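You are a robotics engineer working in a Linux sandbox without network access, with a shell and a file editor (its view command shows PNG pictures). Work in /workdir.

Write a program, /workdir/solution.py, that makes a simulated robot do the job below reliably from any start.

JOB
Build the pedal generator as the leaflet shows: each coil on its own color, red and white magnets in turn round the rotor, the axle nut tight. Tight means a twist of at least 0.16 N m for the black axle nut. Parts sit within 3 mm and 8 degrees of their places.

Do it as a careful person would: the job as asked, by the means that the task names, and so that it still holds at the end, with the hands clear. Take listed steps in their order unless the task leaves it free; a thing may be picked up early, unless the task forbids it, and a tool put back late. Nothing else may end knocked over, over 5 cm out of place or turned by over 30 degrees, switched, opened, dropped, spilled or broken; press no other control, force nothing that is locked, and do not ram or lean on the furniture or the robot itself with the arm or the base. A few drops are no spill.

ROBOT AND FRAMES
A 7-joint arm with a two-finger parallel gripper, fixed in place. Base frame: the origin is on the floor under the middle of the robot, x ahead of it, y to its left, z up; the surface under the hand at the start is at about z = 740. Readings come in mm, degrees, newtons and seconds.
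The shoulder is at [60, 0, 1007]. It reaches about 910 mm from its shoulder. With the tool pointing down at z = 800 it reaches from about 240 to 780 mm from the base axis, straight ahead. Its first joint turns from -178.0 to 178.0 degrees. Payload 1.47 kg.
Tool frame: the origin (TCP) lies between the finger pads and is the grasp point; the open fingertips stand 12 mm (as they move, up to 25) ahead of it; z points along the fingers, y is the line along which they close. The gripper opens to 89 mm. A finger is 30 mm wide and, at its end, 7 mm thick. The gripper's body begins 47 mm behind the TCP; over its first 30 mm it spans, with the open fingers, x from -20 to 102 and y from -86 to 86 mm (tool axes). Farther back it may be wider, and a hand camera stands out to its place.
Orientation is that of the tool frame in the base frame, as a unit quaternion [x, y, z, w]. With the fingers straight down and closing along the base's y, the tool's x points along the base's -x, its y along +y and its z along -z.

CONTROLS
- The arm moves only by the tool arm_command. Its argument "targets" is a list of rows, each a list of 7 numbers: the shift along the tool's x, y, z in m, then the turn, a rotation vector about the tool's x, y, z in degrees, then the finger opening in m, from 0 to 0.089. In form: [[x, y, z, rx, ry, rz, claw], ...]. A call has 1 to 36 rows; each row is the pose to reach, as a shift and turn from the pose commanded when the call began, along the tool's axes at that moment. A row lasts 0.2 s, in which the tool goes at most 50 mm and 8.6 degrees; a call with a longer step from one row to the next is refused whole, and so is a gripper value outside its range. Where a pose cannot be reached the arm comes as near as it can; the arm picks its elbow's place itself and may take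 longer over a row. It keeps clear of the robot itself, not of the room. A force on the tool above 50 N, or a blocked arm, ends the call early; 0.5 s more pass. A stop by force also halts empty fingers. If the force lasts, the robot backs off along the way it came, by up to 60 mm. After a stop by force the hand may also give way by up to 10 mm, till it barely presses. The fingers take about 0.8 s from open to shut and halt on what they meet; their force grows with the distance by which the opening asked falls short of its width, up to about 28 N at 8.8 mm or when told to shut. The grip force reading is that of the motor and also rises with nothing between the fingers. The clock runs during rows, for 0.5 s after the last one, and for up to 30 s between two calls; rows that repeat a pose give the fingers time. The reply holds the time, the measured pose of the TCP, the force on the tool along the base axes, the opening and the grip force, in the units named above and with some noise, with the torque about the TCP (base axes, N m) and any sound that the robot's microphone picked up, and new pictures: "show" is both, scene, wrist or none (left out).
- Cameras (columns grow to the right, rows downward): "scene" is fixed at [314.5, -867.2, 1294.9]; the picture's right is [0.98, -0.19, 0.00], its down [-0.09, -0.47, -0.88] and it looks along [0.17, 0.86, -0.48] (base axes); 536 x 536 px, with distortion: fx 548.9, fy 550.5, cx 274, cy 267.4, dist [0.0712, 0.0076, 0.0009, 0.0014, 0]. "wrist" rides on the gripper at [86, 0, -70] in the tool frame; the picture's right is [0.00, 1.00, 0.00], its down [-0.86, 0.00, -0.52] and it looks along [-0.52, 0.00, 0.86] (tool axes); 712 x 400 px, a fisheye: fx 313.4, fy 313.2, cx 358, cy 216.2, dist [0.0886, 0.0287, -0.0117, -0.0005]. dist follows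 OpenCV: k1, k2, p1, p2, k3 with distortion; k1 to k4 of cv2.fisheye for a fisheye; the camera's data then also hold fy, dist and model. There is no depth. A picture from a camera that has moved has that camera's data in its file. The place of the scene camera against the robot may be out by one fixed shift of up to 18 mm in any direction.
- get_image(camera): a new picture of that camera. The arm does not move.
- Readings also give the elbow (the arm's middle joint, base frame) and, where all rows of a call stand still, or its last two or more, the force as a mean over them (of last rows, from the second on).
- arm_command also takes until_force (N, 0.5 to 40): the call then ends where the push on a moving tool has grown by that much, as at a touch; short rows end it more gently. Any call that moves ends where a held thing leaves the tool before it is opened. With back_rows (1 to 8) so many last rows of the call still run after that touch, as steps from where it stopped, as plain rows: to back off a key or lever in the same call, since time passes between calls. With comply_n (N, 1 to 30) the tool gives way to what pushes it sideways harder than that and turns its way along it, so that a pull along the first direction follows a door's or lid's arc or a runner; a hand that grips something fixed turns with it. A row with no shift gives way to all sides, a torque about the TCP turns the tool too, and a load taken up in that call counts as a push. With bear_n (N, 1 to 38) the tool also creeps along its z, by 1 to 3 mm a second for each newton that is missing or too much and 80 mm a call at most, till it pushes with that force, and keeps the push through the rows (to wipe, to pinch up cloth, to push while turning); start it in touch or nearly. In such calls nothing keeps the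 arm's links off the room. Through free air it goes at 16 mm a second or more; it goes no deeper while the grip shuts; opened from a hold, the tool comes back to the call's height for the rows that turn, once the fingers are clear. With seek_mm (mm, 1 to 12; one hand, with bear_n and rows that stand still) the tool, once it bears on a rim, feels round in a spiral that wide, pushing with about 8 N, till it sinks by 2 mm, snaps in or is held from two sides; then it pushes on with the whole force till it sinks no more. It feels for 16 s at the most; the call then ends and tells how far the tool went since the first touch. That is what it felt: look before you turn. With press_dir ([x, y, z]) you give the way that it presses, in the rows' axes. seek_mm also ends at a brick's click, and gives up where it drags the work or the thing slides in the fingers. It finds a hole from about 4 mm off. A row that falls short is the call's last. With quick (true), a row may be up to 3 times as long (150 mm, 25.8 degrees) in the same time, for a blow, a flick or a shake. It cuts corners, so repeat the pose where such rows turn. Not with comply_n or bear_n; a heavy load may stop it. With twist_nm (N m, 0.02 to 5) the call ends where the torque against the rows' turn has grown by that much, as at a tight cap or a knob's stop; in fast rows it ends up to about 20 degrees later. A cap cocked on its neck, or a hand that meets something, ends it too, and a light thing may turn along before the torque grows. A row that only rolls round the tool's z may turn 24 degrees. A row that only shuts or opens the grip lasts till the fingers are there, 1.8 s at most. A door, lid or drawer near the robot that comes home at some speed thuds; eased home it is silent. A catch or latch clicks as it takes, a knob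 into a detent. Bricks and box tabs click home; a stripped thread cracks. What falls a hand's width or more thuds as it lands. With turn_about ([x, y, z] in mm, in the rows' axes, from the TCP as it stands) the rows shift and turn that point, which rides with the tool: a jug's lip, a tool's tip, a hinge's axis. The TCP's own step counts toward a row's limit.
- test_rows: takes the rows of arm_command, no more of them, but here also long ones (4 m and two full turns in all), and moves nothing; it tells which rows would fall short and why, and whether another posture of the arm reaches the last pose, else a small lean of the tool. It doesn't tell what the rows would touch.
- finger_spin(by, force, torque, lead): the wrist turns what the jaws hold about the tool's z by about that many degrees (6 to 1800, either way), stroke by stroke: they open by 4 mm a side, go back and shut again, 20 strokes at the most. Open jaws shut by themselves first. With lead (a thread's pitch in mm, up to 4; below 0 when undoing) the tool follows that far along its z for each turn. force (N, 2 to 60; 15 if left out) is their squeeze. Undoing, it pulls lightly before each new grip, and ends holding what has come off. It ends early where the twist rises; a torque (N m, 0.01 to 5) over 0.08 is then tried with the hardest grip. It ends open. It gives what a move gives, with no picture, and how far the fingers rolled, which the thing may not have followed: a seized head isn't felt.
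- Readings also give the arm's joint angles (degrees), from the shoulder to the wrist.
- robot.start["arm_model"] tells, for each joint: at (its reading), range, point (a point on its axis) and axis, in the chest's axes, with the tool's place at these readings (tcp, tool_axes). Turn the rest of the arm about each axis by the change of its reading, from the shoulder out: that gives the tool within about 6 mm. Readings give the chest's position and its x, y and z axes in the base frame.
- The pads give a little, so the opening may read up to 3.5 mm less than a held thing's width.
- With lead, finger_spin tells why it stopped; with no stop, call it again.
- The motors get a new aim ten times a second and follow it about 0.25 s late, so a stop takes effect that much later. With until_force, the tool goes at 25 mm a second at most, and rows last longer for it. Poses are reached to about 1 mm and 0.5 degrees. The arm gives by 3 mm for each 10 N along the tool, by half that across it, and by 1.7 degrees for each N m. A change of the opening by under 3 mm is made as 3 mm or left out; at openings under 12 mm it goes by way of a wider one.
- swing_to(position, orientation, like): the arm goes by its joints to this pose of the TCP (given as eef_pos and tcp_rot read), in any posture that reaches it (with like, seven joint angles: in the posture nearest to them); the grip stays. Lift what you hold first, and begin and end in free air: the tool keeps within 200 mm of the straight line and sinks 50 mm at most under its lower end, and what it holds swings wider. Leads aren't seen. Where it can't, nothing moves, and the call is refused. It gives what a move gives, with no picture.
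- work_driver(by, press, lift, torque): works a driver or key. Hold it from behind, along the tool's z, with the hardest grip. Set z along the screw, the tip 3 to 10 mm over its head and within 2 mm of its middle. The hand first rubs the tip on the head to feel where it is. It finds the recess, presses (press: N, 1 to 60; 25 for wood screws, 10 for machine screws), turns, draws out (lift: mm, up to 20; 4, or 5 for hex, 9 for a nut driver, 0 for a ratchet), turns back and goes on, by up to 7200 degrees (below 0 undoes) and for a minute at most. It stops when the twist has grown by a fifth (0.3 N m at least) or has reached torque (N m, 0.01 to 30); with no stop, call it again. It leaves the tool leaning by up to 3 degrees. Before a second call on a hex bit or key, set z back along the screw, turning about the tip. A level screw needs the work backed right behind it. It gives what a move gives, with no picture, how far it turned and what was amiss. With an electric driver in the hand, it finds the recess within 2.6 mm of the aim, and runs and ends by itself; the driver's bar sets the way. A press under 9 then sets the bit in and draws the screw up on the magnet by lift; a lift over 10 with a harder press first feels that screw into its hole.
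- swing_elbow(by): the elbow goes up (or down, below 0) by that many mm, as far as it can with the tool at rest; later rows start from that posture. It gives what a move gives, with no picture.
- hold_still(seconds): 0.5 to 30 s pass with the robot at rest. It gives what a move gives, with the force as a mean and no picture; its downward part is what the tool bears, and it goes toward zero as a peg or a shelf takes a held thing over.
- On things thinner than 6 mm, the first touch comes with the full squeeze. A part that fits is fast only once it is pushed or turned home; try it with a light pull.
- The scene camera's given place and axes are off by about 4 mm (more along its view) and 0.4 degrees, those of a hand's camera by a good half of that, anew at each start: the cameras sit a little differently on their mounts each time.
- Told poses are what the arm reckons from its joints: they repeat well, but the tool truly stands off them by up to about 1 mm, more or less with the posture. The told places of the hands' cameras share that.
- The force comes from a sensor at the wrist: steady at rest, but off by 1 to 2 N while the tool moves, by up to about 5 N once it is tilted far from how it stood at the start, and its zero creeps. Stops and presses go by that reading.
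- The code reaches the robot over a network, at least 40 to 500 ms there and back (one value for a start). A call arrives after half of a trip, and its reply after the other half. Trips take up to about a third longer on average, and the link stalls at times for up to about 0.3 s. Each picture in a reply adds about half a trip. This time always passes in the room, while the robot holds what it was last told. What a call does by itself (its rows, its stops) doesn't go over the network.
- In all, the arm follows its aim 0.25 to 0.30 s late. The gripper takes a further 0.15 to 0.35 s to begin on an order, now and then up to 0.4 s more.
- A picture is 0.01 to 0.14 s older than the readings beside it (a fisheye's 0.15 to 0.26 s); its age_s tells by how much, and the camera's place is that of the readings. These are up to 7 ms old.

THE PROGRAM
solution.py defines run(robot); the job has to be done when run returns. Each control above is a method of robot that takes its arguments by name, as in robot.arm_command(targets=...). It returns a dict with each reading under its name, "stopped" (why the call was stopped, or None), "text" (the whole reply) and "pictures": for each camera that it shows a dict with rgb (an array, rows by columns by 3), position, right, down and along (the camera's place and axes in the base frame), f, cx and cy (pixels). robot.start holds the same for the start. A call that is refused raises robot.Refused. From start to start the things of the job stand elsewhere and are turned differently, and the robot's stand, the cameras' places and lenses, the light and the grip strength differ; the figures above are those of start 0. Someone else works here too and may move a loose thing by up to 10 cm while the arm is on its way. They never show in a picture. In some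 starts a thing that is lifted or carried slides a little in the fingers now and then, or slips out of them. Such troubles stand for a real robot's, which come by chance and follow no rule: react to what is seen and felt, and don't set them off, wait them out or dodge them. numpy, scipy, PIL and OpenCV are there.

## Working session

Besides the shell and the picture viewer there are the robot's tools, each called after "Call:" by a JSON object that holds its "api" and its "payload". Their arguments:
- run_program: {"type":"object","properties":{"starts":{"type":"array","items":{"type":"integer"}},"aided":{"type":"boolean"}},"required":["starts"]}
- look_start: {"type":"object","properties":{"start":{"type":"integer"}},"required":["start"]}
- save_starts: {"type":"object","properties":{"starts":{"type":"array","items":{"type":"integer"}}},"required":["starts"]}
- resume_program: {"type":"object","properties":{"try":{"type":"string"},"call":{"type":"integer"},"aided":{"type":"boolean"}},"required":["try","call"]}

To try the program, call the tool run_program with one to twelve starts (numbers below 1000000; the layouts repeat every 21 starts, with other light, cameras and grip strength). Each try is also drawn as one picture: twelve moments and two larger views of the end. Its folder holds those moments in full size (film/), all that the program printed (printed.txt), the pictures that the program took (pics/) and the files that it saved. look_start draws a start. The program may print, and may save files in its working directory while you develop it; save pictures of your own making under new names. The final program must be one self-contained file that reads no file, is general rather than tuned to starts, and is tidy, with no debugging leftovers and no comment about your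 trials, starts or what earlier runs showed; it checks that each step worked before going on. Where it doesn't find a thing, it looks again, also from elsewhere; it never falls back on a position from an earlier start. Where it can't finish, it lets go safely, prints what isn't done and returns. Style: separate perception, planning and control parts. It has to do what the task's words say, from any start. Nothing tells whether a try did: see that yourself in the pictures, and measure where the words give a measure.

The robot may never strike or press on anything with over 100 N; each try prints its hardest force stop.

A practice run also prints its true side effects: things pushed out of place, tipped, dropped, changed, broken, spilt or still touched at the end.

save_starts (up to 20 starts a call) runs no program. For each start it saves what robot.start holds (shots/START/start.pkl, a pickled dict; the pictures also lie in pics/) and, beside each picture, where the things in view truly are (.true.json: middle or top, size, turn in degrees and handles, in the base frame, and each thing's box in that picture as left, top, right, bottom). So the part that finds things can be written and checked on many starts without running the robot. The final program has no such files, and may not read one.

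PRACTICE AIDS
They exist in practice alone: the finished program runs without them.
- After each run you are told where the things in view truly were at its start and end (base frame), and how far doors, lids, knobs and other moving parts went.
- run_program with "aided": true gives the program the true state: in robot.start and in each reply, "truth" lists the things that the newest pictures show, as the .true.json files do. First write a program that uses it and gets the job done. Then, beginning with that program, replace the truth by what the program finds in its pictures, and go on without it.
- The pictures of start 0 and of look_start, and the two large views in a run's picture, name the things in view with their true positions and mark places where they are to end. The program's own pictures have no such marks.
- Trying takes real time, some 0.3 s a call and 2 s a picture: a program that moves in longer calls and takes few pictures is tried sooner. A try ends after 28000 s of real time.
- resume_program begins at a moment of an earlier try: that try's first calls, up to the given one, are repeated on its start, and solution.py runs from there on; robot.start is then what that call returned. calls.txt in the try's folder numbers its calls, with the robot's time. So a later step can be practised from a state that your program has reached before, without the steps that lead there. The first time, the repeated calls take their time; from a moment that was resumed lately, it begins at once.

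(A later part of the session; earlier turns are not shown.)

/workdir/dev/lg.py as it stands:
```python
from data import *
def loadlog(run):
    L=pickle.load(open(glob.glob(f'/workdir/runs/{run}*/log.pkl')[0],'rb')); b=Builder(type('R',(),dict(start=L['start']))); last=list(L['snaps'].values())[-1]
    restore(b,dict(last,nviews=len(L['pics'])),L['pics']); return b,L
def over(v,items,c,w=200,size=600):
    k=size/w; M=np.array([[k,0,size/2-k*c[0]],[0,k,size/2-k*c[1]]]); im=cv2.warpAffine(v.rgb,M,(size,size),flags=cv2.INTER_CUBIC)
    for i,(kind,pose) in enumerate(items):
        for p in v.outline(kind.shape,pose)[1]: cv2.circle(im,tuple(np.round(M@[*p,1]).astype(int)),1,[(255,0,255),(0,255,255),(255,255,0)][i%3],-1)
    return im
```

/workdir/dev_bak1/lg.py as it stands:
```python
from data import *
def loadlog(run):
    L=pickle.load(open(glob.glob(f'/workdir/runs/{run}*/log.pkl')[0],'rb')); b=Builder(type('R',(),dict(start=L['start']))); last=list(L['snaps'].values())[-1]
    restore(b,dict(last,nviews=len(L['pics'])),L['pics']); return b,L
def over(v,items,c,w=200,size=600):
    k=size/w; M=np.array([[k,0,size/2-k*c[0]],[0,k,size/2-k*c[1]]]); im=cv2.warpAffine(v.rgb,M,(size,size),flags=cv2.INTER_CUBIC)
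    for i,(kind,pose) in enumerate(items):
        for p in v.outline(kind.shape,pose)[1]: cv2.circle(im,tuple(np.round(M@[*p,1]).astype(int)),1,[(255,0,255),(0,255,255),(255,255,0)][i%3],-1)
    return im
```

```bash
cd /workdir/dev; cat see.py
```

```text
WORKSPACE = (-120, -900), (960, 640)
SURE, LIKELY = 0.5, 0.33    # agreements at which a thing is taken as found at once, or for want of a better spot
LETTER = 0.2                # the least contrast of a magnet's letter


def stiffness(spread, axes=np.eye(3)):
    """How firmly a pose is known: spreads along and about these axes (mm, degrees), as an information matrix."""
    both = np.kron(np.eye(2), axes)
    return both @ np.diag(np.r_[spread[:3], np.radians(spread[3:])] ** -2.0) @ both.T


FLAT = stiffness((30, 30, 0.01, 0.01, 0.01, 30))
TILTED = stiffness((30, 30, 0.1, 15, 15, 30))
SLIDING = stiffness((1, 1, 0.01, 0.01, 0.01, 0.01))
GUIDED = stiffness((0.3, 0.3, 3, 0.5, 0.5, 2))
FREE = stiffness((30, 30, 30, 5, 5, 30))


def refine(shape, pose, view, prior, reaches=(3, 3, 2, 1.5, 1.2), blockers=(), expected=None, others=()):
    """Fits a pose to the edges in a view; the prior holds it near the first pose, or near expected(pose).

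    Other views help to fix the turn; each of them may see the thing a few pixels off."""
    first, slips = pose, np.zeros((1 + len(others), 2))
    prior = block_diag(prior, 1e6 * np.eye(2), 0.2 * np.eye(2 * len(others)))
    for reach in reaches:
        rows, offsets, strengths = [], [], []
        for k, one in enumerate((view, *others)):
            points, pixels, normals = one.outline(shape, pose, blockers)
            if len(points) >= 8:
                points = carry(pose, points)
                slopes = ((one.project(points + 0.1 * np.eye(3)[:, None]) - pixels) * normals).sum(-1).T * 10
                rows.append(np.hstack([slopes, np.cross(points - pose[:3, 3], slopes), np.kron(np.eye(len(slips))[k], normals)]))
                offset, strength = one.find_edges(pixels + slips[k], normals, reach)
                offsets.append(offset)
                strengths.append(strength)
        if not rows:
            break
        rows, offsets, strengths = map(np.concatenate, (rows, offsets, strengths))
        pull, step = prior @ np.r_[difference(expected(pose) if expected else first, pose), -slips.ravel()], np.zeros(len(prior))
        for _ in range(4):
            weights = strengths ** 2 / (1 + ((offsets - rows @ step) / (reach / 3)) ** 2)
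            step = np.linalg.solve(rows.T @ (rows * weights[:, None]) + prior, rows.T @ (weights * offsets) + pull)
        pose, slips = nudge(pose, step[:6]), slips + step[6:].reshape(-1, 2)
    return pose


def agreement(view, kind, pose, blockers=(), coloured=True):
    """How well the view shows this thing's edges and colour at this pose (0 to 1), and how much of it is in sight."""
    points, pixels, normals = view.outline(kind.shape, pose, blockers)
    if len(points) < 8:
        return 0.0, 0.0
    offsets, strengths = view.find_edges(pixels, normals, 1.5)
    edges = np.mean(strengths * np.exp(-(offsets / 0.9) ** 2))
    colour = view.sample(view.colours[kind.colour], view.project(carry(pose, kind.inwards(points)))).mean() if coloured else 1
    return edges * (0.5 + min(colour, 0.5)), len(points) / len(kind.shape.visible(carry(invert(pose), view.eye))[0])


def mean_agreement(views, kind, pose, blockers=()):
    """The agreement of several views, each of which may see the thing a millimetre or two off; close ones count more."""
    scores, weights = np.array([agreement(view, kind, refine(kind.shape, pose, view, SLIDING, (3, 1.5), blockers), blockers)
                                for view in views]).T
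    weights = weights * [(300 / np.linalg.norm(view.eye - pose[:3, 3])) ** 2 for view in views]
    return scores @ weights / (weights.sum() + 0.03)


def resting(kind, pose, level):
    """The pose, raised or lowered till the thing's lowest point is on this level."""
    lowest = pose[2, 3] if kind.tilts == (0,) else carry(pose, kind.shape.edges[:, 0])[:, 2].min()
    return shift(z=level - lowest) @ pose


def levelled(pose, level=TABLE):
    return shift(*pose[:2, 3], level) @ turn("z", azimuth(pose[:, 0]))


@cache
def stances(kind):
    """The ways a thing may rest on level 0 with its middle over the origin, and which of them are flat."""
    spins = np.arange(0, 360 / kind.symmetry, 15 if kind.small else 5) if kind.symmetry else [0]
    poses, flat = [], []
    for tilt in kind.tilts:
        for bearing in range(0, 180 if tilt == 90 else 360, 15 if tilt > 20 else 45 if tilt else 360):
            for spin in spins:
                pose = turn("z", bearing) @ turn("x", tilt) @ turn("z", spin) @ shift(z=-kind.height / 2)
                poses.append(resting(kind, pose, 0))
                flat.append(tilt == 0 or (tilt == 90 and spin % 90 == 0))
    return np.array(poses), np.array(flat)


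def scan(kind, poses, views, spot, radius, step):
    """Slides each pose over a grid round the spot; gives its best score and where that is."""
    grid = np.mgrid[-radius:radius + 0.1:step, -radius:radius + 0.1:step, 0:1].reshape(3, -1).T
    grid = grid[np.linalg.norm(grid, axis=1) <= radius + 0.1]
    axes, origins = poses[:, :3, :3], poses[:, :3, 3] + (*spot[:2], 0)
    total = np.zeros((len(poses), len(grid)))
    for view in views:
        which, sample = np.nonzero(kind.shape.facing(np.einsum("sji,sj->si", axes, view.eye - origins)))
        thinning = max(1, len(which) // (60 * len(poses)))
        which, edges = which[::thinning], kind.shape.edges[sample[::thinning]]
        points, ahead, inner = (view.project(np.einsum("sij,sj->si", axes[which], local) + origins[which])
                                for local in (edges[:, 0], edges[:, 0] + 0.2 * edges[:, 1], kind.inwards(edges[:, 0])))
        direction = np.round(np.arctan2(*((ahead - points) * (1, -1)).T) * 8 / np.pi).astype(int) % 8
        height, width = view.rgb.shape[:2]
        slide = np.round(view.project(spot + grid) - view.project(spot)).astype(int) @ (1, width)
        firsts, counts = np.searchsorted(which, np.arange(len(poses))), np.bincount(which)[:, None]
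        for image, pixels, plane, weight in ((view.edge_maps, points, direction, 1 / 255),
                                             (view.colours[kind.colour], inner, 0, 0.2)):
            index = np.round(pixels).astype(int) @ (1, width) + plane * height * width
            total += weight * np.add.reduceat(image.take(index[:, None] + slide, mode="clip"), firsts, dtype=np.int32) / counts
    return total.max(1), grid[total.argmax(1)] + (*spot[:2], 0)


def nearest_views(views, kind, spot, blockers=()):
    """The closest views that show most of a thing at this spot."""
    rim = spot + np.c_[regular_polygon(12, kind.radius), np.zeros(12)]
    shares = [view.shows(rim, blockers).mean() for view in views]
    ranked = sorted((np.linalg.norm(view.eye - spot) / share ** 2, k)
                    for k, (view, share) in enumerate(zip(views, shares)) if share > 0.45)
    return [views[k] for distance, k in ranked[:3] if distance < 2.5 * ranked[0][0]]


def locate(kind, views, spot, radius, levels, blockers=(), doubt=lambda part: 0.0, hint=None):
    """The likeliest pose of a thing near the spot, and how well the views, the best one first, agree with it."""
    if not views:
        return None, 0.0
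    poses, flat = stances(kind)
    level = np.r_[np.repeat(levels, flat.sum()), np.full((~flat).sum(), levels[0])]
    poses = np.concatenate([poses[flat]] * len(levels) + [poses[~flat]])
    poses[:, 2, 3] += level
    flat = np.arange(len(poses)) < flat.sum() * len(levels)
    fine = np.linalg.norm(views[0].eye - spot) < 230
    scores, places = scan(kind, poses, views[:1 if fine else 2], spot, radius, (1 if kind.small else 1.5) * (1.3 if fine else 2))
    starts = [(frame(places[k]) @ poses[k], flat[k], level[k]) for group in [flat & (level == one) for one in levels] + [~flat]
              for k in [k for k in np.argsort(-scores) if group[k]][:3]]
    results = []
    for start, is_flat, ground in starts + ([] if hint is None else [(hint, False, levels[0])]):
        def expected(pose):
            return resting(kind, frame(pose[:3, 3], start[:3, :3]) if is_flat else pose, ground)

        pose = refine(kind.shape, start, views[0], FLAT if is_flat else TILTED, blockers=blockers, expected=expected,
                      others=() if is_flat else views[1:])
        score = mean_agreement(views, kind, pose, blockers) - 0.025 * (not is_flat) - doubt(Part(kind, pose))
        if kind in MAGNETS:
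            sides = [lettering(views, pose, normal) for normal in np.vstack([np.eye(3)[:2], -np.eye(3)[:2]])]
            score -= 0.1 * any(contrast > 1.5 * LETTER and quality > 0.6 for contrast, quality in sides)
        results.append((pose, score))
    return max(results, key=lambda result: result[1])


def lettering(views, pose, normal):
    """The contrast on the magnet's face with this normal in the view that shows it best, and how well that is."""
    half = np.array([11, 7, 8.5])
    patch = (np.mgrid[-1:1:9j, -1:1:9j, -1:1:9j].reshape(3, -1).T * (1 - np.abs(normal)) * (4.5, 4, 4)) + normal * half
    patch, best = carry(pose, patch + (0, 0, half[2])), (0.0, 0.0)
    for view in views:
        way = view.eye - patch.mean(0)
        quality = unit(way) @ pose[:3, :3] @ normal * 300 / np.linalg.norm(way)
        if quality > best[1] and view.shows(patch).all():
            dark, bright = np.percentile(view.sample(view.image, view.project(patch))[..., 1], (8, 92))
            best = (bright - dark) / (bright + 30), quality
    return best


def letter_up(views, pose):
    """The magnet's pose with its z out of the lettered end."""
    (top, top_seen), (bottom, bottom_seen) = lettering(views, pose, UP), lettering(views, pose, -UP)
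    right = top > LETTER if top_seen > bottom_seen else bottom < LETTER
    return pose if right else pose @ shift(z=17) @ turn("x", 180)


def held_pose(kind, expected, view, blockers):
    """The pose of a part in the fingers: about as it was taken, unless the view shows that it has slid down."""
    closing = view.told_tool[:3, 1]
    down = unit(closing * closing[2] - UP)
    axes, reaches = np.c_[np.cross(closing, down), closing, down], (5, 4, 3, 2, 1.5, 1.2)
    firm = refine(kind.shape, expected, view, stiffness((0.8, 1, 0.6, 0.5, 1.5, 1.5), axes), reaches, blockers)
    loose = stiffness((0.8, 1, 5, 0.5, 6, 1.5), axes)
    slid = [refine(kind.shape, frame(way * down) @ expected, view, loose, reaches, blockers) for way in (0, 2.5, 5, 7.5)]
    fits = [(agreement(view, kind, pose, blockers, False)[0], pose) for pose in slid]
    score, pose = max(fits, key=lambda fit: fit[0])
    gain, slide = score - agreement(view, kind, firm, blockers, False)[0], difference(pose, expected)[:3] @ down
    note("    slide %.1f tilt %.1f gain %.2f" % (slide, np.degrees(difference(pose, expected)[3:] @ closing), gain))
    return pose if gain > 0.08 or (gain > -0.02 and slide > 2.5) else firm


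def camera_correction(sightings):
    """The change of the camera's seat on the hand with which these sightings (view, pose) of the stator agree best."""
    def misfit(unknown):
        correction, stator = nudge(np.eye(4), unknown[:6]), shift(*unknown[6:8], TABLE) @ turn("z", unknown[8])
        errors = [difference(view.told @ correction @ invert(view.pose) @ pose, stator) / (0.7, 0.7, 0.5, 0.004, 0.004, 0.003)
                  for view, pose in sightings]
        return np.concatenate(errors + [unknown[:6] / (1.3, 1.3, 4, 0.0025, 0.0025, 0.0025)])

    last = sightings[-1][1]
    return nudge(np.eye(4), least_squares(misfit, np.r_[np.zeros(6), last[:2, 3], azimuth(last[:, 0])], loss="soft_l1", f_scale=2).x[:6])


class Floor:
    """A map of the table in cells of 2 mm, which tells how many of the views show a colour at each cell."""

    def __init__(self, views, low, high, z):
        self.low, self.views = np.array(low[:2], float), views
        x, y = np.mgrid[low[0]:high[0]:2.0, low[1]:high[1]:2.0]
        self.points = np.dstack([x, y, np.full(x.shape, z)])
        self.pixels = [view.project(self.points).astype(np.float32) for view in views]
        self.weights = [view.shows(self.points) * (400 / np.linalg.norm(self.points - view.eye, axis=-1)) ** 2 for view in views]
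        self.cover = sum(self.weights)

    def share(self, colour):
        seen = sum(view.sample(view.colours[colour], pixels) * weights
                   for view, pixels, weights in zip(self.views, self.pixels, self.weights))
        return np.float32(seen / (self.cover + 0.1))

    def outside(self, solids, margin):
        free = np.ones(self.cover.shape, bool)
        for solid in solids:
            reach = np.linalg.norm(solid.half) + margin
            first, last = np.int32(np.maximum((solid.pose[:2, 3] - self.low + [[-reach], [reach]]) / 2, 0))
            near = slice(first[0], last[0] + 1), slice(first[1], last[1] + 1)
            free[near] &= solid.distance(np.minimum(self.points[near], (np.inf, np.inf, solid.pose[2, 3]))) > margin
        return free

    def blobs(self, mask, least_area):
        """The points of each connected patch of the mask that covers at least this area, the largest first."""
        mask = cv2.morphologyEx(np.uint8(mask), cv2.MORPH_OPEN, np.ones((3, 3)))
        _, labels, stats, _ = cv2.connectedComponentsWithStats(mask)
        areas = 4 * stats[:, cv2.CC_STAT_AREA]
        return [self.points[labels == k][:, :2] for k in np.argsort(-areas) if k and areas[k] > least_area]

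    def gatherings(self, colours, size):
        """The two spots where all these colours come together most within about this size."""
        response = np.prod([cv2.GaussianBlur(self.share(colour), (0, 0), size / 4) for colour in colours], 0)
        spots = []
        while len(spots) < 2 and response.max() > 0:
            cell = np.unravel_index(response.argmax(), response.shape)
            spots.append(self.points[cell])
            cv2.circle(response, cell[::-1], int(size / 2), 0, -1)
        return spots

    def peaks(self, kind, allowed=True):
        """Spots where the kind's colour gathers in about its size, the likeliest first."""
        share, size = self.share(kind.colour) * allowed, kind.radius / 2
        inner, outer = (cv2.blur(cv2.blur(share, (n, n)), (n // 2 | 1,) * 2) for n in (int(1.5 * size) | 1, int(3.5 * size) | 1))
        spots, response = [], np.float32((inner - outer) * allowed)
        while len(spots) < kind.count + 8 and response.max() > 0.05:
            cell = np.unravel_index(response.argmax(), response.shape)
            spots.append(self.points[cell])
            cv2.circle(response, cell[::-1], int(0.65 * kind.radius) + 3, 0, -1)
        return spots


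def box_round(points, top):
    (x, y), (length, width), angle = cv2.minAreaRect(np.float32(points))
    corner = np.array([length / 2 + 1, width / 2 + 1])
    return box((*-corner, TABLE - 20), (*corner, top)).moved(shift(x, y) @ turn("z", angle))


def leaflet_solid(points, stator):
    """The leaflet on its stand, from the straight foot of the white patch that it makes on the map."""
    towards, best = azimuth(points.mean(0) - stator[:2]), (0,)
    for bearing in towards + np.arange(-45, 45, 0.5):
        depth = points @ turn("z", bearing)[:2, 0]
        rise = np.convolve(np.bincount(np.int32(depth - depth.min())), np.r_[np.ones(5), -np.ones(5)])
        best = max(best, (rise.max(), bearing, depth.min() + rise.argmax() - 5))
    _, bearing, foot = best
    depth, across = (points @ turn("z", bearing)[:2, :2]).T
    across = across[(depth > foot) & (depth < foot + 25)]
    base = turn("z", bearing) @ shift(foot, 0, TABLE) @ turn("y", 28)
    return box((0, across.min() - 5, -150), (300, across.max() + 5, 330)).moved(base)


class Scene:
    """What is known of the table: the views taken, the parts found and what stands in the way."""

    def __init__(self):
        self.views, self.correction = [], np.eye(4)
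        self.stator, self.parts, self.boards, self.fixtures = None, [], [], []
        self.table_edge = None

    def add(self, view):
        view.remount(self.correction)
        self.views.append(view)

    def of_kind(self, kind):
        return [part for part in self.parts if part.kind is kind]

    def solids(self, without=()):
        own = [solid for part in (self.stator, *self.parts) if part not in without for solid in part.solids]
        return own + self.boards + self.fixtures

    def blockers(self, part, spot):
        """The solids of other parts that could hide something at this spot."""
        return [solid for other in (self.stator, *self.parts) if other is not part
                and np.linalg.norm(other.centre - spot) < other.kind.radius + 70 for solid in other.solids]

    def base(self, kind):
        return self.stator if kind is STATOR else self.of_kind(kind)[0]

    def loose(self, kind):
        return [part for part in self.of_kind(kind) if part.base is None]

    def missing(self):
        return [kind for kind in LOOSE_KINDS if len(self.of_kind(kind)) < kind.count]

    def riders(self, base):
        """The parts that are fitted to the base, or to a part that is."""
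        return [part for part in self.parts if part.base and base in (part.base, part.base.base)]

    def assembly(self, base):
        """The base with what rides on it, as one kind of thing. On the stator, the riders only hide edges."""
        shape, riders = Shape(), self.riders(base)
        covered = any(part.kind is COVER for part in riders)
        for part in (base, *riders):
            pose = invert(base.pose) @ part.pose
            if base is self.stator and part is not base:
                shape.solids += [solid.moved(pose) for solid in part.kind.shape.solids]
            elif not (covered and part.kind in MAGNETS):
                shape.include(HUB if covered and part.kind is ROTOR else part.kind.shape, pose)
        return replace(base.kind, shape=shape)

    def displace(self, base, pose):
        pose = levelled(pose, base.pose[2, 3])
        for part in self.riders(base):
            part.pose = pose @ invert(base.pose) @ part.pose
        base.pose = pose

    def track(self, view, with_rotor=False, blockers=()):
        """Takes the pose of the stator, and of the rotor on it, from a new view; tells whether it is about where it was."""
        for base in [self.stator] + self.of_kind(ROTOR) * with_rotor:
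            kind, fits = self.assembly(base), []
            for spin in [0] if base is self.stator else sorted(range(-90, 90, 5), key=abs):
                pose = refine(kind.shape, base.pose @ turn("z", spin), view, FLAT, (6, 4, 3, 2, 1.5, 1.2), blockers)
                score, in_sight = agreement(view, kind, pose, blockers)
                fits.append((score - abs(spin) / 2000, pose))
                if spin == 0 and (score > 0.4 or len(self.riders(base)) > 8):
                    break
            score, pose = max(fits, key=lambda fit: fit[0])
            note("  " + kind.name, difference(pose, base.pose)[[0, 1, 5]] * (1, 1, 57), "%.2f %.2f" % (score, in_sight), len(fits))
            if score > LIKELY:
                self.displace(base, pose)
            elif base is self.stator and in_sight > 0.1:
                return False
        return True

    def seated(self, kind, place, view):
        """The pose of a part of this kind at this place in the generator, or None if the view doesn't show it there."""
        blockers = self.blockers(None, place[:3, 3])
        pose = refine(kind.shape, place, view, GUIDED, blockers=blockers)
        note("  seated", difference(pose, place) * (1, 1, 1, 57, 57, 57), "%.2f %.2f" % agreement(view, kind, pose, blockers))
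        near = np.linalg.norm(difference(pose, place)[:3]) < 3
        return pose if near and agreement(view, kind, pose, blockers)[0] > LIKELY else None

    def sight_stator(self, view, low, high):
        """The stator's pose as this view alone shows it, or None."""
        kind = self.assembly(self.stator) if self.stator else STATOR
        covered = any(rotor.base for rotor in self.of_kind(ROTOR))
        floor = Floor([view], low, high, PLATE)
        for spot in floor.peaks(replace(STATOR, colour="generator"))[:3] if covered else floor.gatherings(("black", *COILS), 75):
            pose, _ = locate(STATOR, nearest_views([view], STATOR, spot), spot, 30, (TABLE,))
            if pose is not None:
                ray = (pose[:3, 3] - view.eye) / np.linalg.norm(pose[:3, 3] - view.eye)
                fits = [refine(kind.shape, frame(depth * ray) @ pose, view, FREE, (4, 3, 2, 1.5, 1.2)) for depth in (-10, -5, 0, 5, 10)]
                pose = max(fits, key=lambda fit: agreement(view, kind, fit)[0])
                score, in_sight = agreement(view, kind, pose)
                if score > SURE and in_sight > 0.4:
                    return pose

    def calibrate(self, near):
        """Finds the stator in each view, and corrects the camera's seat by the sightings that agree most."""
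        sightings = [(view, self.sight_stator(view, near - 220, near + 220)) for view in self.views]
        sightings = [(view, pose) for view, pose in sightings if pose is not None]
        if not sightings:
            return False
        groups = [[one for one in sightings if np.linalg.norm(difference(one[1], pose)[:3]) < 15] for _, pose in sightings]
        group = max(groups, key=len)
        group = [(view, spun_towards(pose, group[0][1], STATOR.symmetry)) for view, pose in group]
        self.correction = camera_correction(group)
        view, pose = sightings[-1]
        pose = view.told @ self.correction @ invert(view.pose) @ pose
        for one in self.views:
            one.remount(self.correction)
        self.stator = Part(STATOR, refine(STATOR.shape, levelled(pose), view, FLAT))
        return True

    def map_table(self):
        """Finds the boards, the cloth, the leaflet and the edge of the table in all the views."""
        floor = Floor(self.views, *WORKSPACE, BOARD - 2)
        wood, table = floor.share("wood"), floor.share("table")
        bare = cv2.morphologyEx(np.uint8(wood + table > 0.6), cv2.MORPH_OPEN, np.ones((15, 15)))
        self.table_edge = cv2.convexHull(np.float32(np.vstack(floor.blobs(bare, 15000))))
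        self.boards = [box_round(points, BOARD) for points in floor.blobs(self.on_table(floor) & (wood > 0.6), 12000)]
        self.fixtures = [box_round(points, TABLE + 50) for points in floor.blobs(floor.share("teal") > 0.6, 5000)]
        far = np.linalg.norm(floor.points[..., :2], axis=-1) > 500
        paper = cv2.morphologyEx(np.uint8(far & (floor.share("white") > 0.4)), cv2.MORPH_CLOSE, np.ones((5, 5)))
        ahead = [points for points in floor.blobs(paper, 5000) if np.ptp(points, axis=0).max() > 200]
        self.fixtures += [leaflet_solid(points, self.stator.centre) for points in ahead[:1]]

    def on_table(self, floor):
        corners = np.int32((self.table_edge[:, 0] - floor.low)[:, ::-1] / 2)
        return cv2.erode(cv2.fillConvexPoly(np.zeros(floor.cover.shape, np.uint8), corners, 1), np.ones((7, 7))) > 0

    def rest_doubt(self, part):
        """How unlikely it is that a part rests like this, given where the boards are."""
        inset = -min([99.0] + [Solid(board.pose, (*board.half[:2], 500)).distance(part.centre) for board in self.boards])
        if not part.flat:
            return 0.1 * (inset > 5 or inset < -part.kind.radius - 8)
        on_board = resting(part.kind, part.pose, BOARD)[2, 3] < part.pose[2, 3] + 1
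        return 0.15 * (inset < -3 if on_board else inset > 0)

    def find(self, kind, floor):
        """Adds the parts of this kind that are still unknown and that the map's views show."""
        known = [solid for part in (self.stator, *self.parts) for solid in part.solids]
        allowed = self.on_table(floor) & floor.outside(known, 4) & floor.outside(self.fixtures, 14)
        found = []
        for spot in floor.peaks(kind, allowed):
            if sum(score > SURE for _, score in found) >= kind.count - len(self.of_kind(kind)):
                break
            blockers = self.blockers(None, spot)
            views = nearest_views(floor.views, kind, spot, blockers)
            found.append(locate(kind, views, spot, 12 if kind.small else 18, (TABLE, BOARD), blockers, self.rest_doubt))
        for pose, score in sorted(found, key=lambda one: -one[1]):
            if score > LIKELY and len(self.of_kind(kind)) < kind.count:
                part = Part(kind, letter_up(floor.views, pose) if kind in MAGNETS else pose, self.views.index(floor.views[0]))
                if all(np.linalg.norm(part.centre - other.centre) > 13 for other in self.parts):
                    self.parts.append(part)
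                    note("  found", kind.name, part.centre, "tilt %.0f score %.2f" % (part.tilt, score))

    def find_parts(self, views, low, high):
        floor = Floor(views, low, high, BOARD + 8)
        for kind in self.missing():
            self.find(kind, floor)

    def refit(self, part, view):
        """Takes a loose part's pose from a new view; tells whether it is still about where it was."""
        views, blockers = self.views[part.since:], self.blockers(part, part.centre)
        others = nearest_views([one for one in views if one is not view], part.kind, part.centre, blockers)
        pose, _ = locate(part.kind, [view] + others[:2], part.centre, 6, (TABLE, BOARD), blockers, self.rest_doubt, None if part.flat else part.pose)
        score, in_sight = agreement(view, part.kind, pose, blockers)
        note("refit", part.kind.name, Part(part.kind, pose).centre - part.centre, "tilt %.0f>%.0f score %.2f %.2f" % (part.tilt, Part(part.kind, pose).tilt, score, in_sight))
        if score > LIKELY:
            part.pose = letter_up(views, pose) if part.kind in MAGNETS else pose
        return score > LIKELY

    def ring_colours(self):
        """The colour of the ring round each post."""
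        def vote(post, colour):
            ring = carry(self.stator.pose, np.c_[post + regular_polygon(16, 16), np.full(16, PLATE - TABLE)])
            return sum(view.sample(view.colours[colour], view.project(ring)) @ view.shows(ring).astype(float) for view in views)

        views = [view for view in self.views if agreement(view, STATOR, self.stator.pose)[0] > LIKELY]
        return [max(COILS, key=lambda colour: vote(post, colour)) for post in POSTS]
```

```bash
cd /workdir/dev; cat plan.py
```

```text
TRAVEL_FLOOR = TABLE + AXLE_TOP + 12    # nothing of the hand or its load goes lower on the way
HAND_BODY = [box((-24, -54, -77), (24, 54, -47)), box((-39, -54, -160), (39, 54, -77)), box((-58, -17, -116), (-34, 17, -75)),
             box((24, -19, -97), (105, 19, -54)), cylinder(46, -280, -160)]


@cache
def hand_points(opening):
    """Points on the hand, and the clearance that each is to keep."""
    fingers = finger_solids(opening)
    tips = np.vstack([solid.surface(3.5) for solid in fingers[0::4]])
    shafts = np.vstack([solid.surface(6) for solid in fingers[1::4]])
    rest = np.vstack([solid.surface(9) for solid in fingers[2::4] + fingers[3::4] + HAND_BODY])
    return np.vstack([tips, shafts, rest]), np.r_[np.full(len(tips), 1.2), np.full(len(shafts), 2.0), np.full(len(rest), 4.0)]


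@cache
def hand_corners(opening):
    points = hand_points(opening)[0]
    return points[ConvexHull(points).vertices]


def clear(points, margins, solids):
    if (points[:, 2] - margins).min() < TABLE:
        return False
    low, high = points.min(0), points.max(0)
    for solid in solids:
        if np.linalg.norm(np.clip(solid.pose[:3, 3], low, high) - solid.pose[:3, 3]) < np.linalg.norm(solid.half) + 5:
            if (solid.distance(points) < margins).any():
                return False
    return True


def hand_clear(tool, opening, solids, leeway=0.0):
    points, margins = hand_points(round(opening))
    return clear(carry(tool, points), margins - leeway, solids)


def way_out(tool):
    """The direction, as near to straight up as can be, in which open fingers slide off a thing."""
    return unit(UP - tool[:3, 1] * tool[2, 1])


def raised(tool, opening, floor, direction=UP, load=()):
    """The tool, moved along the direction till the hand and its load (points, tool frame) are just above the floor."""
    lowest = carry(tool, np.vstack([hand_corners(round(opening)), *load]))[:, 2].min()
    return frame(direction * (floor - lowest) / direction[2]) @ tool


@dataclass
class Grip:
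    """How the fingers take a part: the tool's pose in the part's frame, and the width between them."""
    tool: np.ndarray
    width: float
    cost: float = 0.0

    @property
    def straight(self):
        return angle_between(self.tool[:3, 2], -UP) < 7


def straight_grips(kind):
    """Grips along the part's axis, as it is to be put in its place."""
    def grip(bite, aside):
        return Grip(shift(aside, 0, kind.height - bite + fingertip(kind.width)) @ hand_axes(0), kind.width,
                    abs(aside) / 4 + (kind.bite - bite) / 2)

    bites = [bite for bite in kind.bite - np.array([0, 1, 2.5, 4.5]) if bite > 5.5]
    asides = (0, 3, -3) if kind is NUT or not kind.small else (0, 4, -4, 8, -8)
    return sorted((grip(bite, aside) for bite in bites for aside in asides), key=lambda one: one.cost)


@cache
def leaning_grips(kind):
    """Grips from all round a line of closing, to fetch a part from afar or to set it upright."""
    length = kind.bite + 2 if kind is ROTOR else kind.height
    if kind in MAGNETS:
        sides = [(np.eye(4), 14, 11, 8.5), (turn("z", 90), 22, 7, 8.5), (turn("x", 90), 17, 11, 7)]
    else:
        sides = [(np.eye(4), kind.width, 0, length / 2)] + [(turn("x", 90), length, 8, 8)] * (kind.small and length > kind.radius)
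    grips = []
    for side, width, across, along in sides:
        patch = np.mgrid[-across:across:11j, 0:0:1j, -along:along:15j].reshape(3, -1).T
        for lean in range(-180, 180, 15) if kind in MAGNETS else (0, 8, -8, 16, -16, 24, -24, 32, -32, 40, -40, 50, -50, 60, -60, 75, -75):
            for aside in (0, 5, -5, 9, -9, 13, -13):
                for depth in np.arange(along - 1.5, -5, -2):
                    tool = hand_axes(0, lean) @ shift(aside, 0, depth - fingertip(width))
                    x, _, z = carry(invert(tool), patch).T
                    held = np.mean((np.abs(x) < 15) & (z < fingertip(width)))
                    tool = shift(z=kind.height - length / 2) @ side @ tool
                    free = not kind.skirt or carry(tool, hand_corners(round(width)))[:, 2].min() > kind.skirt + 1.5
                    if free and held > (0.2 if kind.small else 0.4):
                        grips.append(Grip(tool, width, 1 / held + abs(aside) / 10))
    return grips


def like_poses(kind, pose):
    """The poses of the part that the fingers can't tell from this one."""
    if kind.symmetry:
        spins = range(0, 360, 180 if kind in MAGNETS else 60 if kind is ROTOR else 15)
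    else:
        spins = azimuth(pose[2, :2]) + np.arange(0, 360, 15)
    poses = [pose @ turn("z", spin) for spin in spins]
    if kind.reversible:
        poses += [one @ shift(z=kind.height) @ turn("y", 180) for one in poses]
    return [one for one in poses if one[2, 2] > -0.5 or not kind.reversible]


def rocked_poses(part):
    """The part tipped a little to each side, as the fingers will tip it if they take it askew."""
    rocks = [frame(part.centre + 2 * UP) @ turn((*axis, 0), 15) @ frame(-part.centre) for axis in regular_polygon(8, 1)]
    return [pose for rock in rocks for pose in like_poses(part.kind, rock @ part.pose)]


@dataclass
class Transfer:
    """A planned way to take a part: the grip, the tool's pose for it and how far the fingers open."""
    grip: Grip
    pick: np.ndarray
    gap: float


@dataclass(eq=False)
class Seat:
    """A part's place: its pose on the stator or the rotor, and how far above that it meets its post, pocket or hub."""
    kind: Kind
    base: Kind
    pose: np.ndarray
    entry: float
    drop: float = 0.0       # from how high it is let slide, where the fingers have no room

    @property
    def symmetry(self):
        """In how many turns the part fits; 0 if in any."""
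        return self.kind.symmetry if self.base is ROTOR else 0


def plan_seats(scene, shoulder):
    """The places of all parts in the leaflet's order; the coils from the farthest post on."""
    inward = carry(invert(scene.stator.pose), shoulder)[:2]
    posts = sorted(zip(POSTS, scene.ring_colours()), key=lambda one: one[0] @ inward)
    plate, rotor = PLATE - TABLE, PLATE - TABLE + SLEEVE.height
    seats = [Seat(COILS[colour], STATOR, shift(*post, plate), POST_HEIGHT) for post, colour in posts]
    seats += [Seat(SLEEVE, STATOR, shift(z=plate), AXLE_TOP - plate, 13), Seat(ROTOR, STATOR, shift(z=rotor), AXLE_TOP - rotor)]
    seats += [Seat(MAGNETS[k % 2], ROTOR, turn("z", 45 * k) @ shift(POCKET_RADIUS, 0, POCKET_FLOOR), POCKET_DEPTH) for k in range(8)]
    cover, bearing = POCKET_FLOOR + RED_MAGNET.height - 0.6, rotor + HUB_TOP
    seats += [Seat(kind, ROTOR, shift(z=z), HUB_TOP - z) for kind, z in ((COVER, cover), (PULLEY, cover + COVER.height))]
    return seats + [Seat(kind, STATOR, shift(z=z), AXLE_TOP - z) for kind, z in ((BEARING, bearing), (NUT, bearing + BEARING.height))]


@dataclass
class LeadIn:
    """How a close-fitting part is led in: tipped so that one corner or side dips in, slid to the wall there, and set upright."""
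    pivot: np.ndarray
    tip: np.ndarray         # a rotation vector in degrees
    offsets: np.ndarray     # sideways: as it dips in, once it has slid, and once it is upright

    def pose(self, stage, depth):
        """The part's pose against its pose at the entry; stage 0 is dipped in, 1 slid, 2 upright and 3 back in the middle."""
        x, y = (np.interp(stage, range(4), [*column, 0]) for column in self.offsets.T)
        tipped = nudge(shift(*self.pivot), np.r_[0, 0, 0, np.radians(self.tip) * np.clip(2 - stage, 0, 1)])
        return shift(x, y, -depth) @ tipped @ shift(*-self.pivot)


def lead_ins(kind):
    """The ways to lead a part in; none for those that have play or a chamfer to guide them."""
    if kind in MAGNETS:
        offsets = np.array([(-1.7, -1.7), (1.0, 1.0), (1.0, 2.3)])
        return [LeadIn(np.array([11 * x, 7 * y]), np.array([-10 * y, 7 * x, 0]), offsets * (x, y))
                for x, y in ((1, 1), (-1, -1), (1, -1), (-1, 1))]
    flats = regular_polygon(6, 1, 30) if kind in (COVER, PULLEY) else []
    return [LeadIn(16.3 * flat, 7 * np.cross(UP, (*flat, 0)), np.outer((2.4, -1.0, -1.0), flat)) for flat in flats]


class Planner:
    def __init__(self, kinematics, scene):
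        self.kinematics, self.scene = kinematics, scene

    def reach_costs(self, tools, width):
        """How awkward each tool pose is for the arm (infinite if it is out of reach), and the wrist's roll there."""
        above = [raised(tool, width, TRAVEL_FLOOR + 10, way_out(tool)) for tool in tools]
        joints, reached, points = self.kinematics.solve(np.array([*tools, *above]))
        reached &= points[:, 3:, 2].min(1) > TABLE + 95
        for solid in self.scene.fixtures:
            reached &= solid.distance(points[:, 3:]).min(1) > 65
        reached &= np.abs(joints[:, 6]) < np.degrees(self.kinematics.limits[6, 1]) - 6
        rolls = joints[:len(tools), 6]
        return np.where(reached.reshape(2, -1).all(0), (rolls / 130) ** 4, np.inf), rolls

    def options(self, poses, grip, known, leeway=0.0):
        """The tool poses for the grip on these poses of a part that are in reach: (cost, roll, index), cheapest first."""
        tools = poses @ grip.tool
        fair = (tools[:, 2, 2] < -0.35) & (np.abs(tools[:, 2, 1]) < 0.7)
        fair &= (hand_corners(round(grip.width)) @ tools[:, 2, :3].T).min(0) + tools[:, 2, 3] > TABLE + 1.2 - leeway
        keys = {k: (k, grip.tool[:3, :3].tobytes()) for k in np.flatnonzero(fair)}
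        new = [k for k in keys if keys[k] not in known]
        if new:
            known.update(zip([keys[k] for k in new], zip(*self.reach_costs(tools[new], grip.width))))
        return sorted((known[key][0] + 2 * abs(tools[k, 2, 1]), known[key][1], k) for k, key in keys.items() if known[key][0] < np.inf)

    @staticmethod
    def opens_freely(tool, width, gap, solids, leeway=0.0):
        """Whether the hand, opened to the gap, gets to this pose and shuts there without touching anything else."""
        out = way_out(tool)
        return all(hand_clear(frame(out * back) @ tool, opening, solids, leeway)
                   for back, opening in ((0, width), (0, gap), (12, gap), (30, gap), (60, gap), (110, gap)))

    def transfer(self, part, origins, grips, goals, goal_costs):
        """The best way to take the part at one of the origins with one of the grips and put it at one of the goals, or None."""
        solids, origins = self.scene.solids(without=[part]), np.array(origins)
        known_picks, known_places, best, least = {}, {}, None, np.inf

        def price(grip):
            steepest = [-(poses @ grip.tool)[:, 2, 2].min() for poses in (origins, goals)]
            return grip.cost + sum(np.arccos(np.clip(steepest, -1, 1))) if min(steepest) > 0.35 else np.inf

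        for cost, grip in sorted(((price(grip), grip) for grip in grips), key=lambda one: one[0]):
            if cost + 0.3 >= least or cost == np.inf:
                break
            picks = self.options(origins, grip, known_picks)
            places = sorted(self.options(goals, grip, known_places), key=lambda one: one[0] + goal_costs[one[2]]) if picks else []
            for place_cost, roll, k in places:
                place_cost += cost + goal_costs[k]
                if place_cost < least and self.opens_freely(goals[k] @ grip.tool, grip.width, grip.width + 4, solids):
                    tries = sorted((own + abs(turned - roll) / 400 + (slack < 10), j, slack) for own, turned, j in picks for slack in (14, 7))
                    for pick_cost, j, slack in tries:
                        if pick_cost + place_cost < least and self.opens_freely(origins[j] @ grip.tool, grip.width, grip.width + slack, solids):
                            least = pick_cost + place_cost
                            best = Transfer(grip, origins[j] @ grip.tool, grip.width + slack)
                    break
        return best

    def spare_spots(self, part):
        """Two spots of bare table within easy reach."""
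        scene, shoulder = self.scene, self.kinematics.shoulder
        sector = shift(*shoulder[:2], TABLE + 4) @ turn("z", azimuth(scene.stator.centre - shoulder))
        radii, bearings = np.mgrid[280:640:15, -1.1:1.1:0.04].reshape(2, -1)
        spots = carry(sector, np.c_[radii * np.cos(bearings), radii * np.sin(bearings), 0 * radii])
        rooms = [solid.distance(spots) + 20 * (solid in scene.boards) for solid in scene.solids(without=[part])]
        rooms.append([cv2.pointPolygonTest(scene.table_edge, tuple(spot[:2]), True) for spot in spots])
        room = np.min(rooms, 0) - part.kind.radius
        cost = np.abs(radii - 430) / 10 + np.linalg.norm(spots - part.centre, axis=1) / 40 - np.minimum(room, 60)
        first = spots[cost.argmin()]
        return first, spots[np.where(np.linalg.norm(spots - first, axis=1) > 120, cost, np.inf).argmin()]

    def spare_goals(self, part):
        """Poses at spare spots with their costs: first upright ones, then ones on the side with the top to the robot."""
        kind, spots = part.kind, self.spare_spots(part)
        tips = [("y", 0)] + [(axis, tip) for axis in ("xy" if kind in MAGNETS else "y") for tip in (15, -15) if part.tilt > 50]
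        upright = [(turn("z", spin) @ turn(axis, tip), abs(tip) / 12) for spin in range(0, 360, 30) for axis, tip in tips]
        lying = [(turn("z", bearing) @ turn("y", -90) @ turn("z", spin), abs(abs(bearing) - 60) / 40)
                 for bearing in range(-90, 91, 30) for spin in range(0, 360, 90)]
        for attitudes in (upright, lying):
            goals = [resting(kind, frame(spot) @ turn("z", azimuth(spot - self.kinematics.shoulder)) @ attitude @ shift(z=-kind.height / 2), TABLE)
                     for spot in spots for attitude, _ in attitudes]
            yield np.array(goals), np.array([cost + 0.5 * second for second in (0, 1) for _, cost in attitudes])

    def seat_goals(self, seat):
        """The poses in which a part may be let go at its seat, and their costs: a magnet is best seen from outside."""
        kind, pose = seat.kind, frame(UP * seat.drop) @ self.scene.base(seat.base).pose @ seat.pose
        spins = np.arange(0, 360, 360 // seat.symmetry if seat.symmetry else 15)
        return np.array([pose @ turn("z", spin) for spin in spins]), 1.5 * (spins > 0) * (kind in MAGNETS)

    def fetch(self, parts, seat):
        """One of the parts and a way to take it: straight to the seat if that can be done, else to a spare spot."""
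        for part in parts:
            if part.tilt < 50 or part.kind.reversible:
                if transfer := self.transfer(part, like_poses(part.kind, part.pose), straight_grips(part.kind), *self.seat_goals(seat)):
                    return part, transfer
        for askew, part in product((False, True), parts):
            origins = rocked_poses(part) if askew else like_poses(part.kind, part.pose)
            for goals, costs in self.spare_goals(part):
                if transfer := self.transfer(part, origins, leaning_grips(part.kind), goals, costs):
                    return part, transfer
        return None, None

    def place(self, grip, goals, costs, roll):
        """The best tool pose that brings a part in this grip to one of the goals, or None; the wrist's roll is best kept."""
        solids, known = self.scene.solids(), {}
        for leeway in (0, 1.5):
            options = self.options(goals, grip, known, leeway)
            for _, k in sorted((cost + costs[k] + abs(turned - roll) / 400, k) for cost, turned, k in options):
                if self.opens_freely(goals[k] @ grip.tool, grip.width, grip.width + 4, solids, leeway):
                    return goals[k] @ grip.tool

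    def lead_ins(self, kind, entry, grip):
        """The ways to lead the held part in at this entry that the arm reaches."""
        ways = lead_ins(kind)
        reached = self.kinematics.solve([entry @ way.pose(0, 0) @ grip.tool for way in ways])[1] if ways else []
        return [way for way, fine in zip(ways, reached) if fine] or ways

    def route(self, start, end, roll, opening, load=()):
        """Poses on a clear way between two raised poses, with the wrist rolling by about this much."""
        shoulder = self.kinematics.shoulder * (1, 1, 0)
        least = min(340, *(np.linalg.norm((pose[:3, 3] - shoulder)[:2]) for pose in (start, end)))
        for pull, lift in ((0, 0), (40, 30), (90, 60), (150, 120)):
            poses = glide(start, end, 45 - pull / 6, roll)
            for k, pose in enumerate(poses[:-1]):
                outward, bulge = (pose[:3, 3] - shoulder) * (1, 1, 0), np.sin(np.pi * (k + 1) / len(poses))
                radius = max(least, np.linalg.norm(outward) - pull * bulge)
                pose = frame(unit(outward) * radius - outward + UP * lift * bulge) @ pose
                lifted = raised(pose, opening, TRAVEL_FLOOR - 2, load=load)
                poses[k] = lifted if lifted[2, 3] > pose[2, 3] else pose
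            if all(hand_clear(pose, opening, self.scene.fixtures) for pose in poses[:-1]):
                break
        return poses
```

```bash
cd /workdir; ls runs; ls runs/024_start36 | head; grep -n "== " runs/024_start36/notes.txt; awk '/== 14/{f=1} f' runs/024_start36/notes.txt | head -40 | cut -c1-200; cat dev/data.py dev/t5.py
```

```text
002_start7
004_start0
005_start0
006_start12
006_start7
007_start22
007_start23
007_start24
007_start25
007_start26
007_start27
007_start29
007_start30
007_start31
007_start32
008_start31
009_start31
010_start31
011_start31
012_start31
013_start31
014_start31
015_start31
016_start31
017_start31
018_start31
019_start31
020_start33
021_start33
022_start34
023_start35
023_start36
023_start37
023_start38
023_start39
023_start40
023_start41
023_start42
024_start36
calls.txt
film
film.png
log.pkl
notes.txt
pics
printed.txt
solution.py
21:9 22 == 0
34:19 64 == 1
53:36 96 == 2
65:46 116 == 3
93:65 148 == 4
105:75 167 == 5
122:88 191 == 6
184:161 338 == 7
202:174 367 == 8
220:185 389 == 9
237:196 410 == 10
254:207 437 == 11
271:218 460 == 12
296:233 493 == 13
313:244 517 == 14
417:372 823 == x
244 517 == 14
244 517 red magnet
245 523 refit red magnet [-1.01  0.    0.  ] tilt 90>90 score 0.71 1.00
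247 528   at pick [ 0.2  -0.1  -0.51 -0.04 -0.01 -0.05] [ 28.7  52.7 -43.2 103.1 -31.   14.4  95.4]
248 529   grip 22.0 24.8 [ 0.  -0.7  0.8] [ 0.   -0.03  0.03] straight False
249 534     slide -0.2 tilt 3.6 gain 0.06
249 534   in hand [-0.52  0.62 -0.13  0.05  0.35  0.02] 0.40 1.00
249 534     truth-before [ 0.1  -0.07 -0.12] truth-fit [ 0.66 -0.69 -0.03] north magnet 15 15
251 540   set down True [-0.04 -0.67 -0.32]
254 548 refit red magnet [0.52 0.04 0.34] tilt 90>90 score 0.63 1.00
256 553   at pick [-0.64 -0.72 -0.38 -0.23  0.1   0.26] [ 110.6  -14.5 -146.2  140.4  -49.    29.   -74.5]
257 555   grip 22.0 25.3 [-0.2 -0.5  0.2] [0.09 0.   0.02] straight False
258 560     slide 1.6 tilt 0.1 gain 0.03
258 560   in hand [-0.36 -0.07 -0.19  0.23  0.32 -0.16] 0.59 1.00
258 560     truth-before [-0.84 -0.85 -0.33] truth-fit [-0.47 -0.77 -0.09] north magnet 15 15
260 565   set down True [ 0.2  -0.33  0.59]
263 570 refit red magnet [-0.15  1.22 -0.62] tilt 90>90 score 0.70 1.00
265 574   at pick [-0.03  0.55  0.02  0.09  0.06 -0.  ] [  89.8  -21.1 -124.9  139.3  -59.2   35.7  -67.7]
266 576   grip 22.0 25.2 [-0.1 -0.5  0.2] [ 0.1  -0.03  0.02] straight False
267 580     slide 2.0 tilt 0.1 gain 0.02
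267 580   in hand [-0.39  0.68 -0.23 -0.02  0.48  0.06] 0.58 1.00
267 580     truth-before [-0.54  0.09 -0.14] truth-fit [-0.13 -0.6   0.16] north magnet 15 15
269 585   set down True [0.35 0.02 0.5 ]
272 590 refit red magnet [-0.5   0.04 -0.48] tilt 90>90 score 0.65 1.00
274 594   at pick [ 0.27  0.1  -0.48 -0.1  -0.27  0.01] [  87.   -22.9 -122.1  139.   -61.7   37.1  -66. ]
275 596   grip 22.0 24.8 [-0.2  0.2  0. ] [-0.01  0.01  0.01] straight False
276 600     slide 2.8 tilt 0.4 gain 0.10
276 600   in hand [-2.39  0.01  1.54 -0.04  0.42  0.03] 0.62 1.00
276 600     truth-before [-0.63 -0.1  -0.58] truth-fit [ 1.78 -0.11 -2.06] north magnet 15 15
278 606   set down True [ 0.21  0.42 -0.8 ]
281 611 refit red magnet [0.78 2.46 0.76] tilt 90>90 score 0.65 1.00
283 614   at pick [ 0.04  0.06 -0.08  0.15 -0.21 -0.06] [  22.9   19.2  -52.7  144.1    3.2   19.  -111.4]
284 616   grip 22.0 25.0 [ 0.1 -0.5  0.1] [0.07 0.01 0.02] straight False
285 620     slide 2.6 tilt 0.8 gain 0.13
285 620   in hand [-2.12  0.68  1.44 -0.1   0.78  0.12] 0.62 1.00
285 620     truth-before [-0.93  0.67 -0.33] truth-fit [ 1.22 -0.02 -1.66] north magnet 15 14
287 626   set down True [-0.19 -0.82 -0.64]
290 630 refit red magnet [0.57 1.92 0.65] tilt 90>90 score 0.62 1.00
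292 634   at pick [-0.29  0.16 -0.28 -0.07  0.05 -0.  ] [  88.2  -22.3 -123.   139.   -60.7   37.   -66.4]
293 636   grip 22.0 24.7 [-0.1  0.  -0.1] [ 0.01 -0.01  0.01] straight False
import pickle,glob,sys,time
for f in ('geo','shp','cat','vw','see','arm','plan','ctl','job','hook'): exec(compile(open(f'/workdir/dev/{f}.py').read(),f'/workdir/dev/{f}.py','exec'))
np.set_printoptions(suppress=True,precision=2,linewidth=170)
def toolpose(r): return frame(r['eef_pos'],Rotation.from_quat(r['tcp_rot']).as_matrix())
RUNS={int(p.split('start')[1].split('/')[0]):p for p in sorted(glob.glob('/workdir/runs/00[67]_*/log.pkl'))}
def survey(s):
    L=pickle.load(open(RUNS[s],'rb')); T={}
    for r,p in L:
        for t in r['truth']: T[(t['name'],tuple(t['centre']))]=t
    return [View(p,toolpose(r),r['gripper_width']) for r,p in L],list(T.values())
from lg import *
def load(s):
    st=pickle.load(open(f'/workdir/shots/{s%21}/start.pkl','rb')); b=Builder(type('R',(),dict(start=st)))
    d=pickle.load(open(f'scene{s}.pkl','rb')); sc=b.scene; sc.stator=Part(STATOR,d['stator']); sc.parts=[Part(KINDS[n],p) for n,p in d['parts']]
    sc.boards,sc.fixtures=[[Solid(*x) for x in l] for l in d['solids']]; sc.table_edge=d['edge']; sc.ring_colours=lambda:['yellow','green','blue']*2
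    for p in sc.parts:
        if p.tilt>135: p.pose=p.pose@shift(z=p.kind.height)@turn('x',180)
    return b
rng=np.random.default_rng(0)
def noisy(g): return Grip(g.tool@nudge(np.eye(4),rng.normal(size=6)*(.6,.5,.6,.003,.012,.005)),g.width)
if __name__=='__main__':
  for s in map(int,sys.argv[1:]):
    b=load(s); sc=b.scene; pl=b.planner; out=[]; t0=time.time()
    for seat in plan_seats(sc,b.shoulder):
        txt=''; done=False
        for k in range(4):
            t1=time.time(); part,tr=pl.fetch(sorted(sc.loose(seat.kind),key=lambda p:-p.since),seat)
            if tr is None:
                txt+=' FAIL'+''.join('(t%.0f r%.0f)'%(p.tilt,np.hypot(*(p.centre[:2]-[60,0]))) for p in sc.loose(seat.kind)); break
            sc.parts.remove(part); g=noisy(tr.grip); j0=b.arm.kinematics.solve([tr.pick])[0][0,6]
            tool=pl.place(g,*pl.seat_goals(seat),j0) if tr.grip.straight else None; direct=tool is not None; t=part.tilt
            if not direct:
                part.pose=frame(UP*100)@part.pose
                tool=next((x for x in (pl.place(g,*G,j0) for G in pl.spare_goals(part)) if x is not None),None)
                if tool is None: txt+=' NOPLACE'; break
            j=b.arm.kinematics.solve([tool])[0][0,6]
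            if (not direct and seat.kind is not COVER) or tr.grip.cost>1.9 or max(abs(j),abs(j0))>155 or time.time()-t1>5: txt+=' %s(t%.0f c%.1f J%.0f,%.0f l%.0f,%.0f %.0fs)'%('d' if direct else 'S' if tr.grip.straight else 'R',t,tr.grip.cost,j0,j,angle_between(tr.pick[:3,2],-UP),angle_between(tool[:3,2],-UP),time.time()-t1)
            if direct: done=True; break
            part.pose=tool@invert(g.tool); part.since=k+1
            if part.tilt<20: part.pose=shift(*part.centre[:2],740)@turn('z',azimuth(part.pose[:,0]))
            sc.parts.append(part)
        if not done:
            txt+=' !!'
            if tr is None and sc.loose(seat.kind): sc.parts.remove(sc.loose(seat.kind)[0])
        base=sc.base(seat.base); sc.parts.append(Part(seat.kind,base.pose@seat.pose,base=base))
        if txt: out.append(seat.kind.name[:7]+txt)
    print(s,'%.0fs'%(time.time()-t0),'; '.join(out),flush=True)
```

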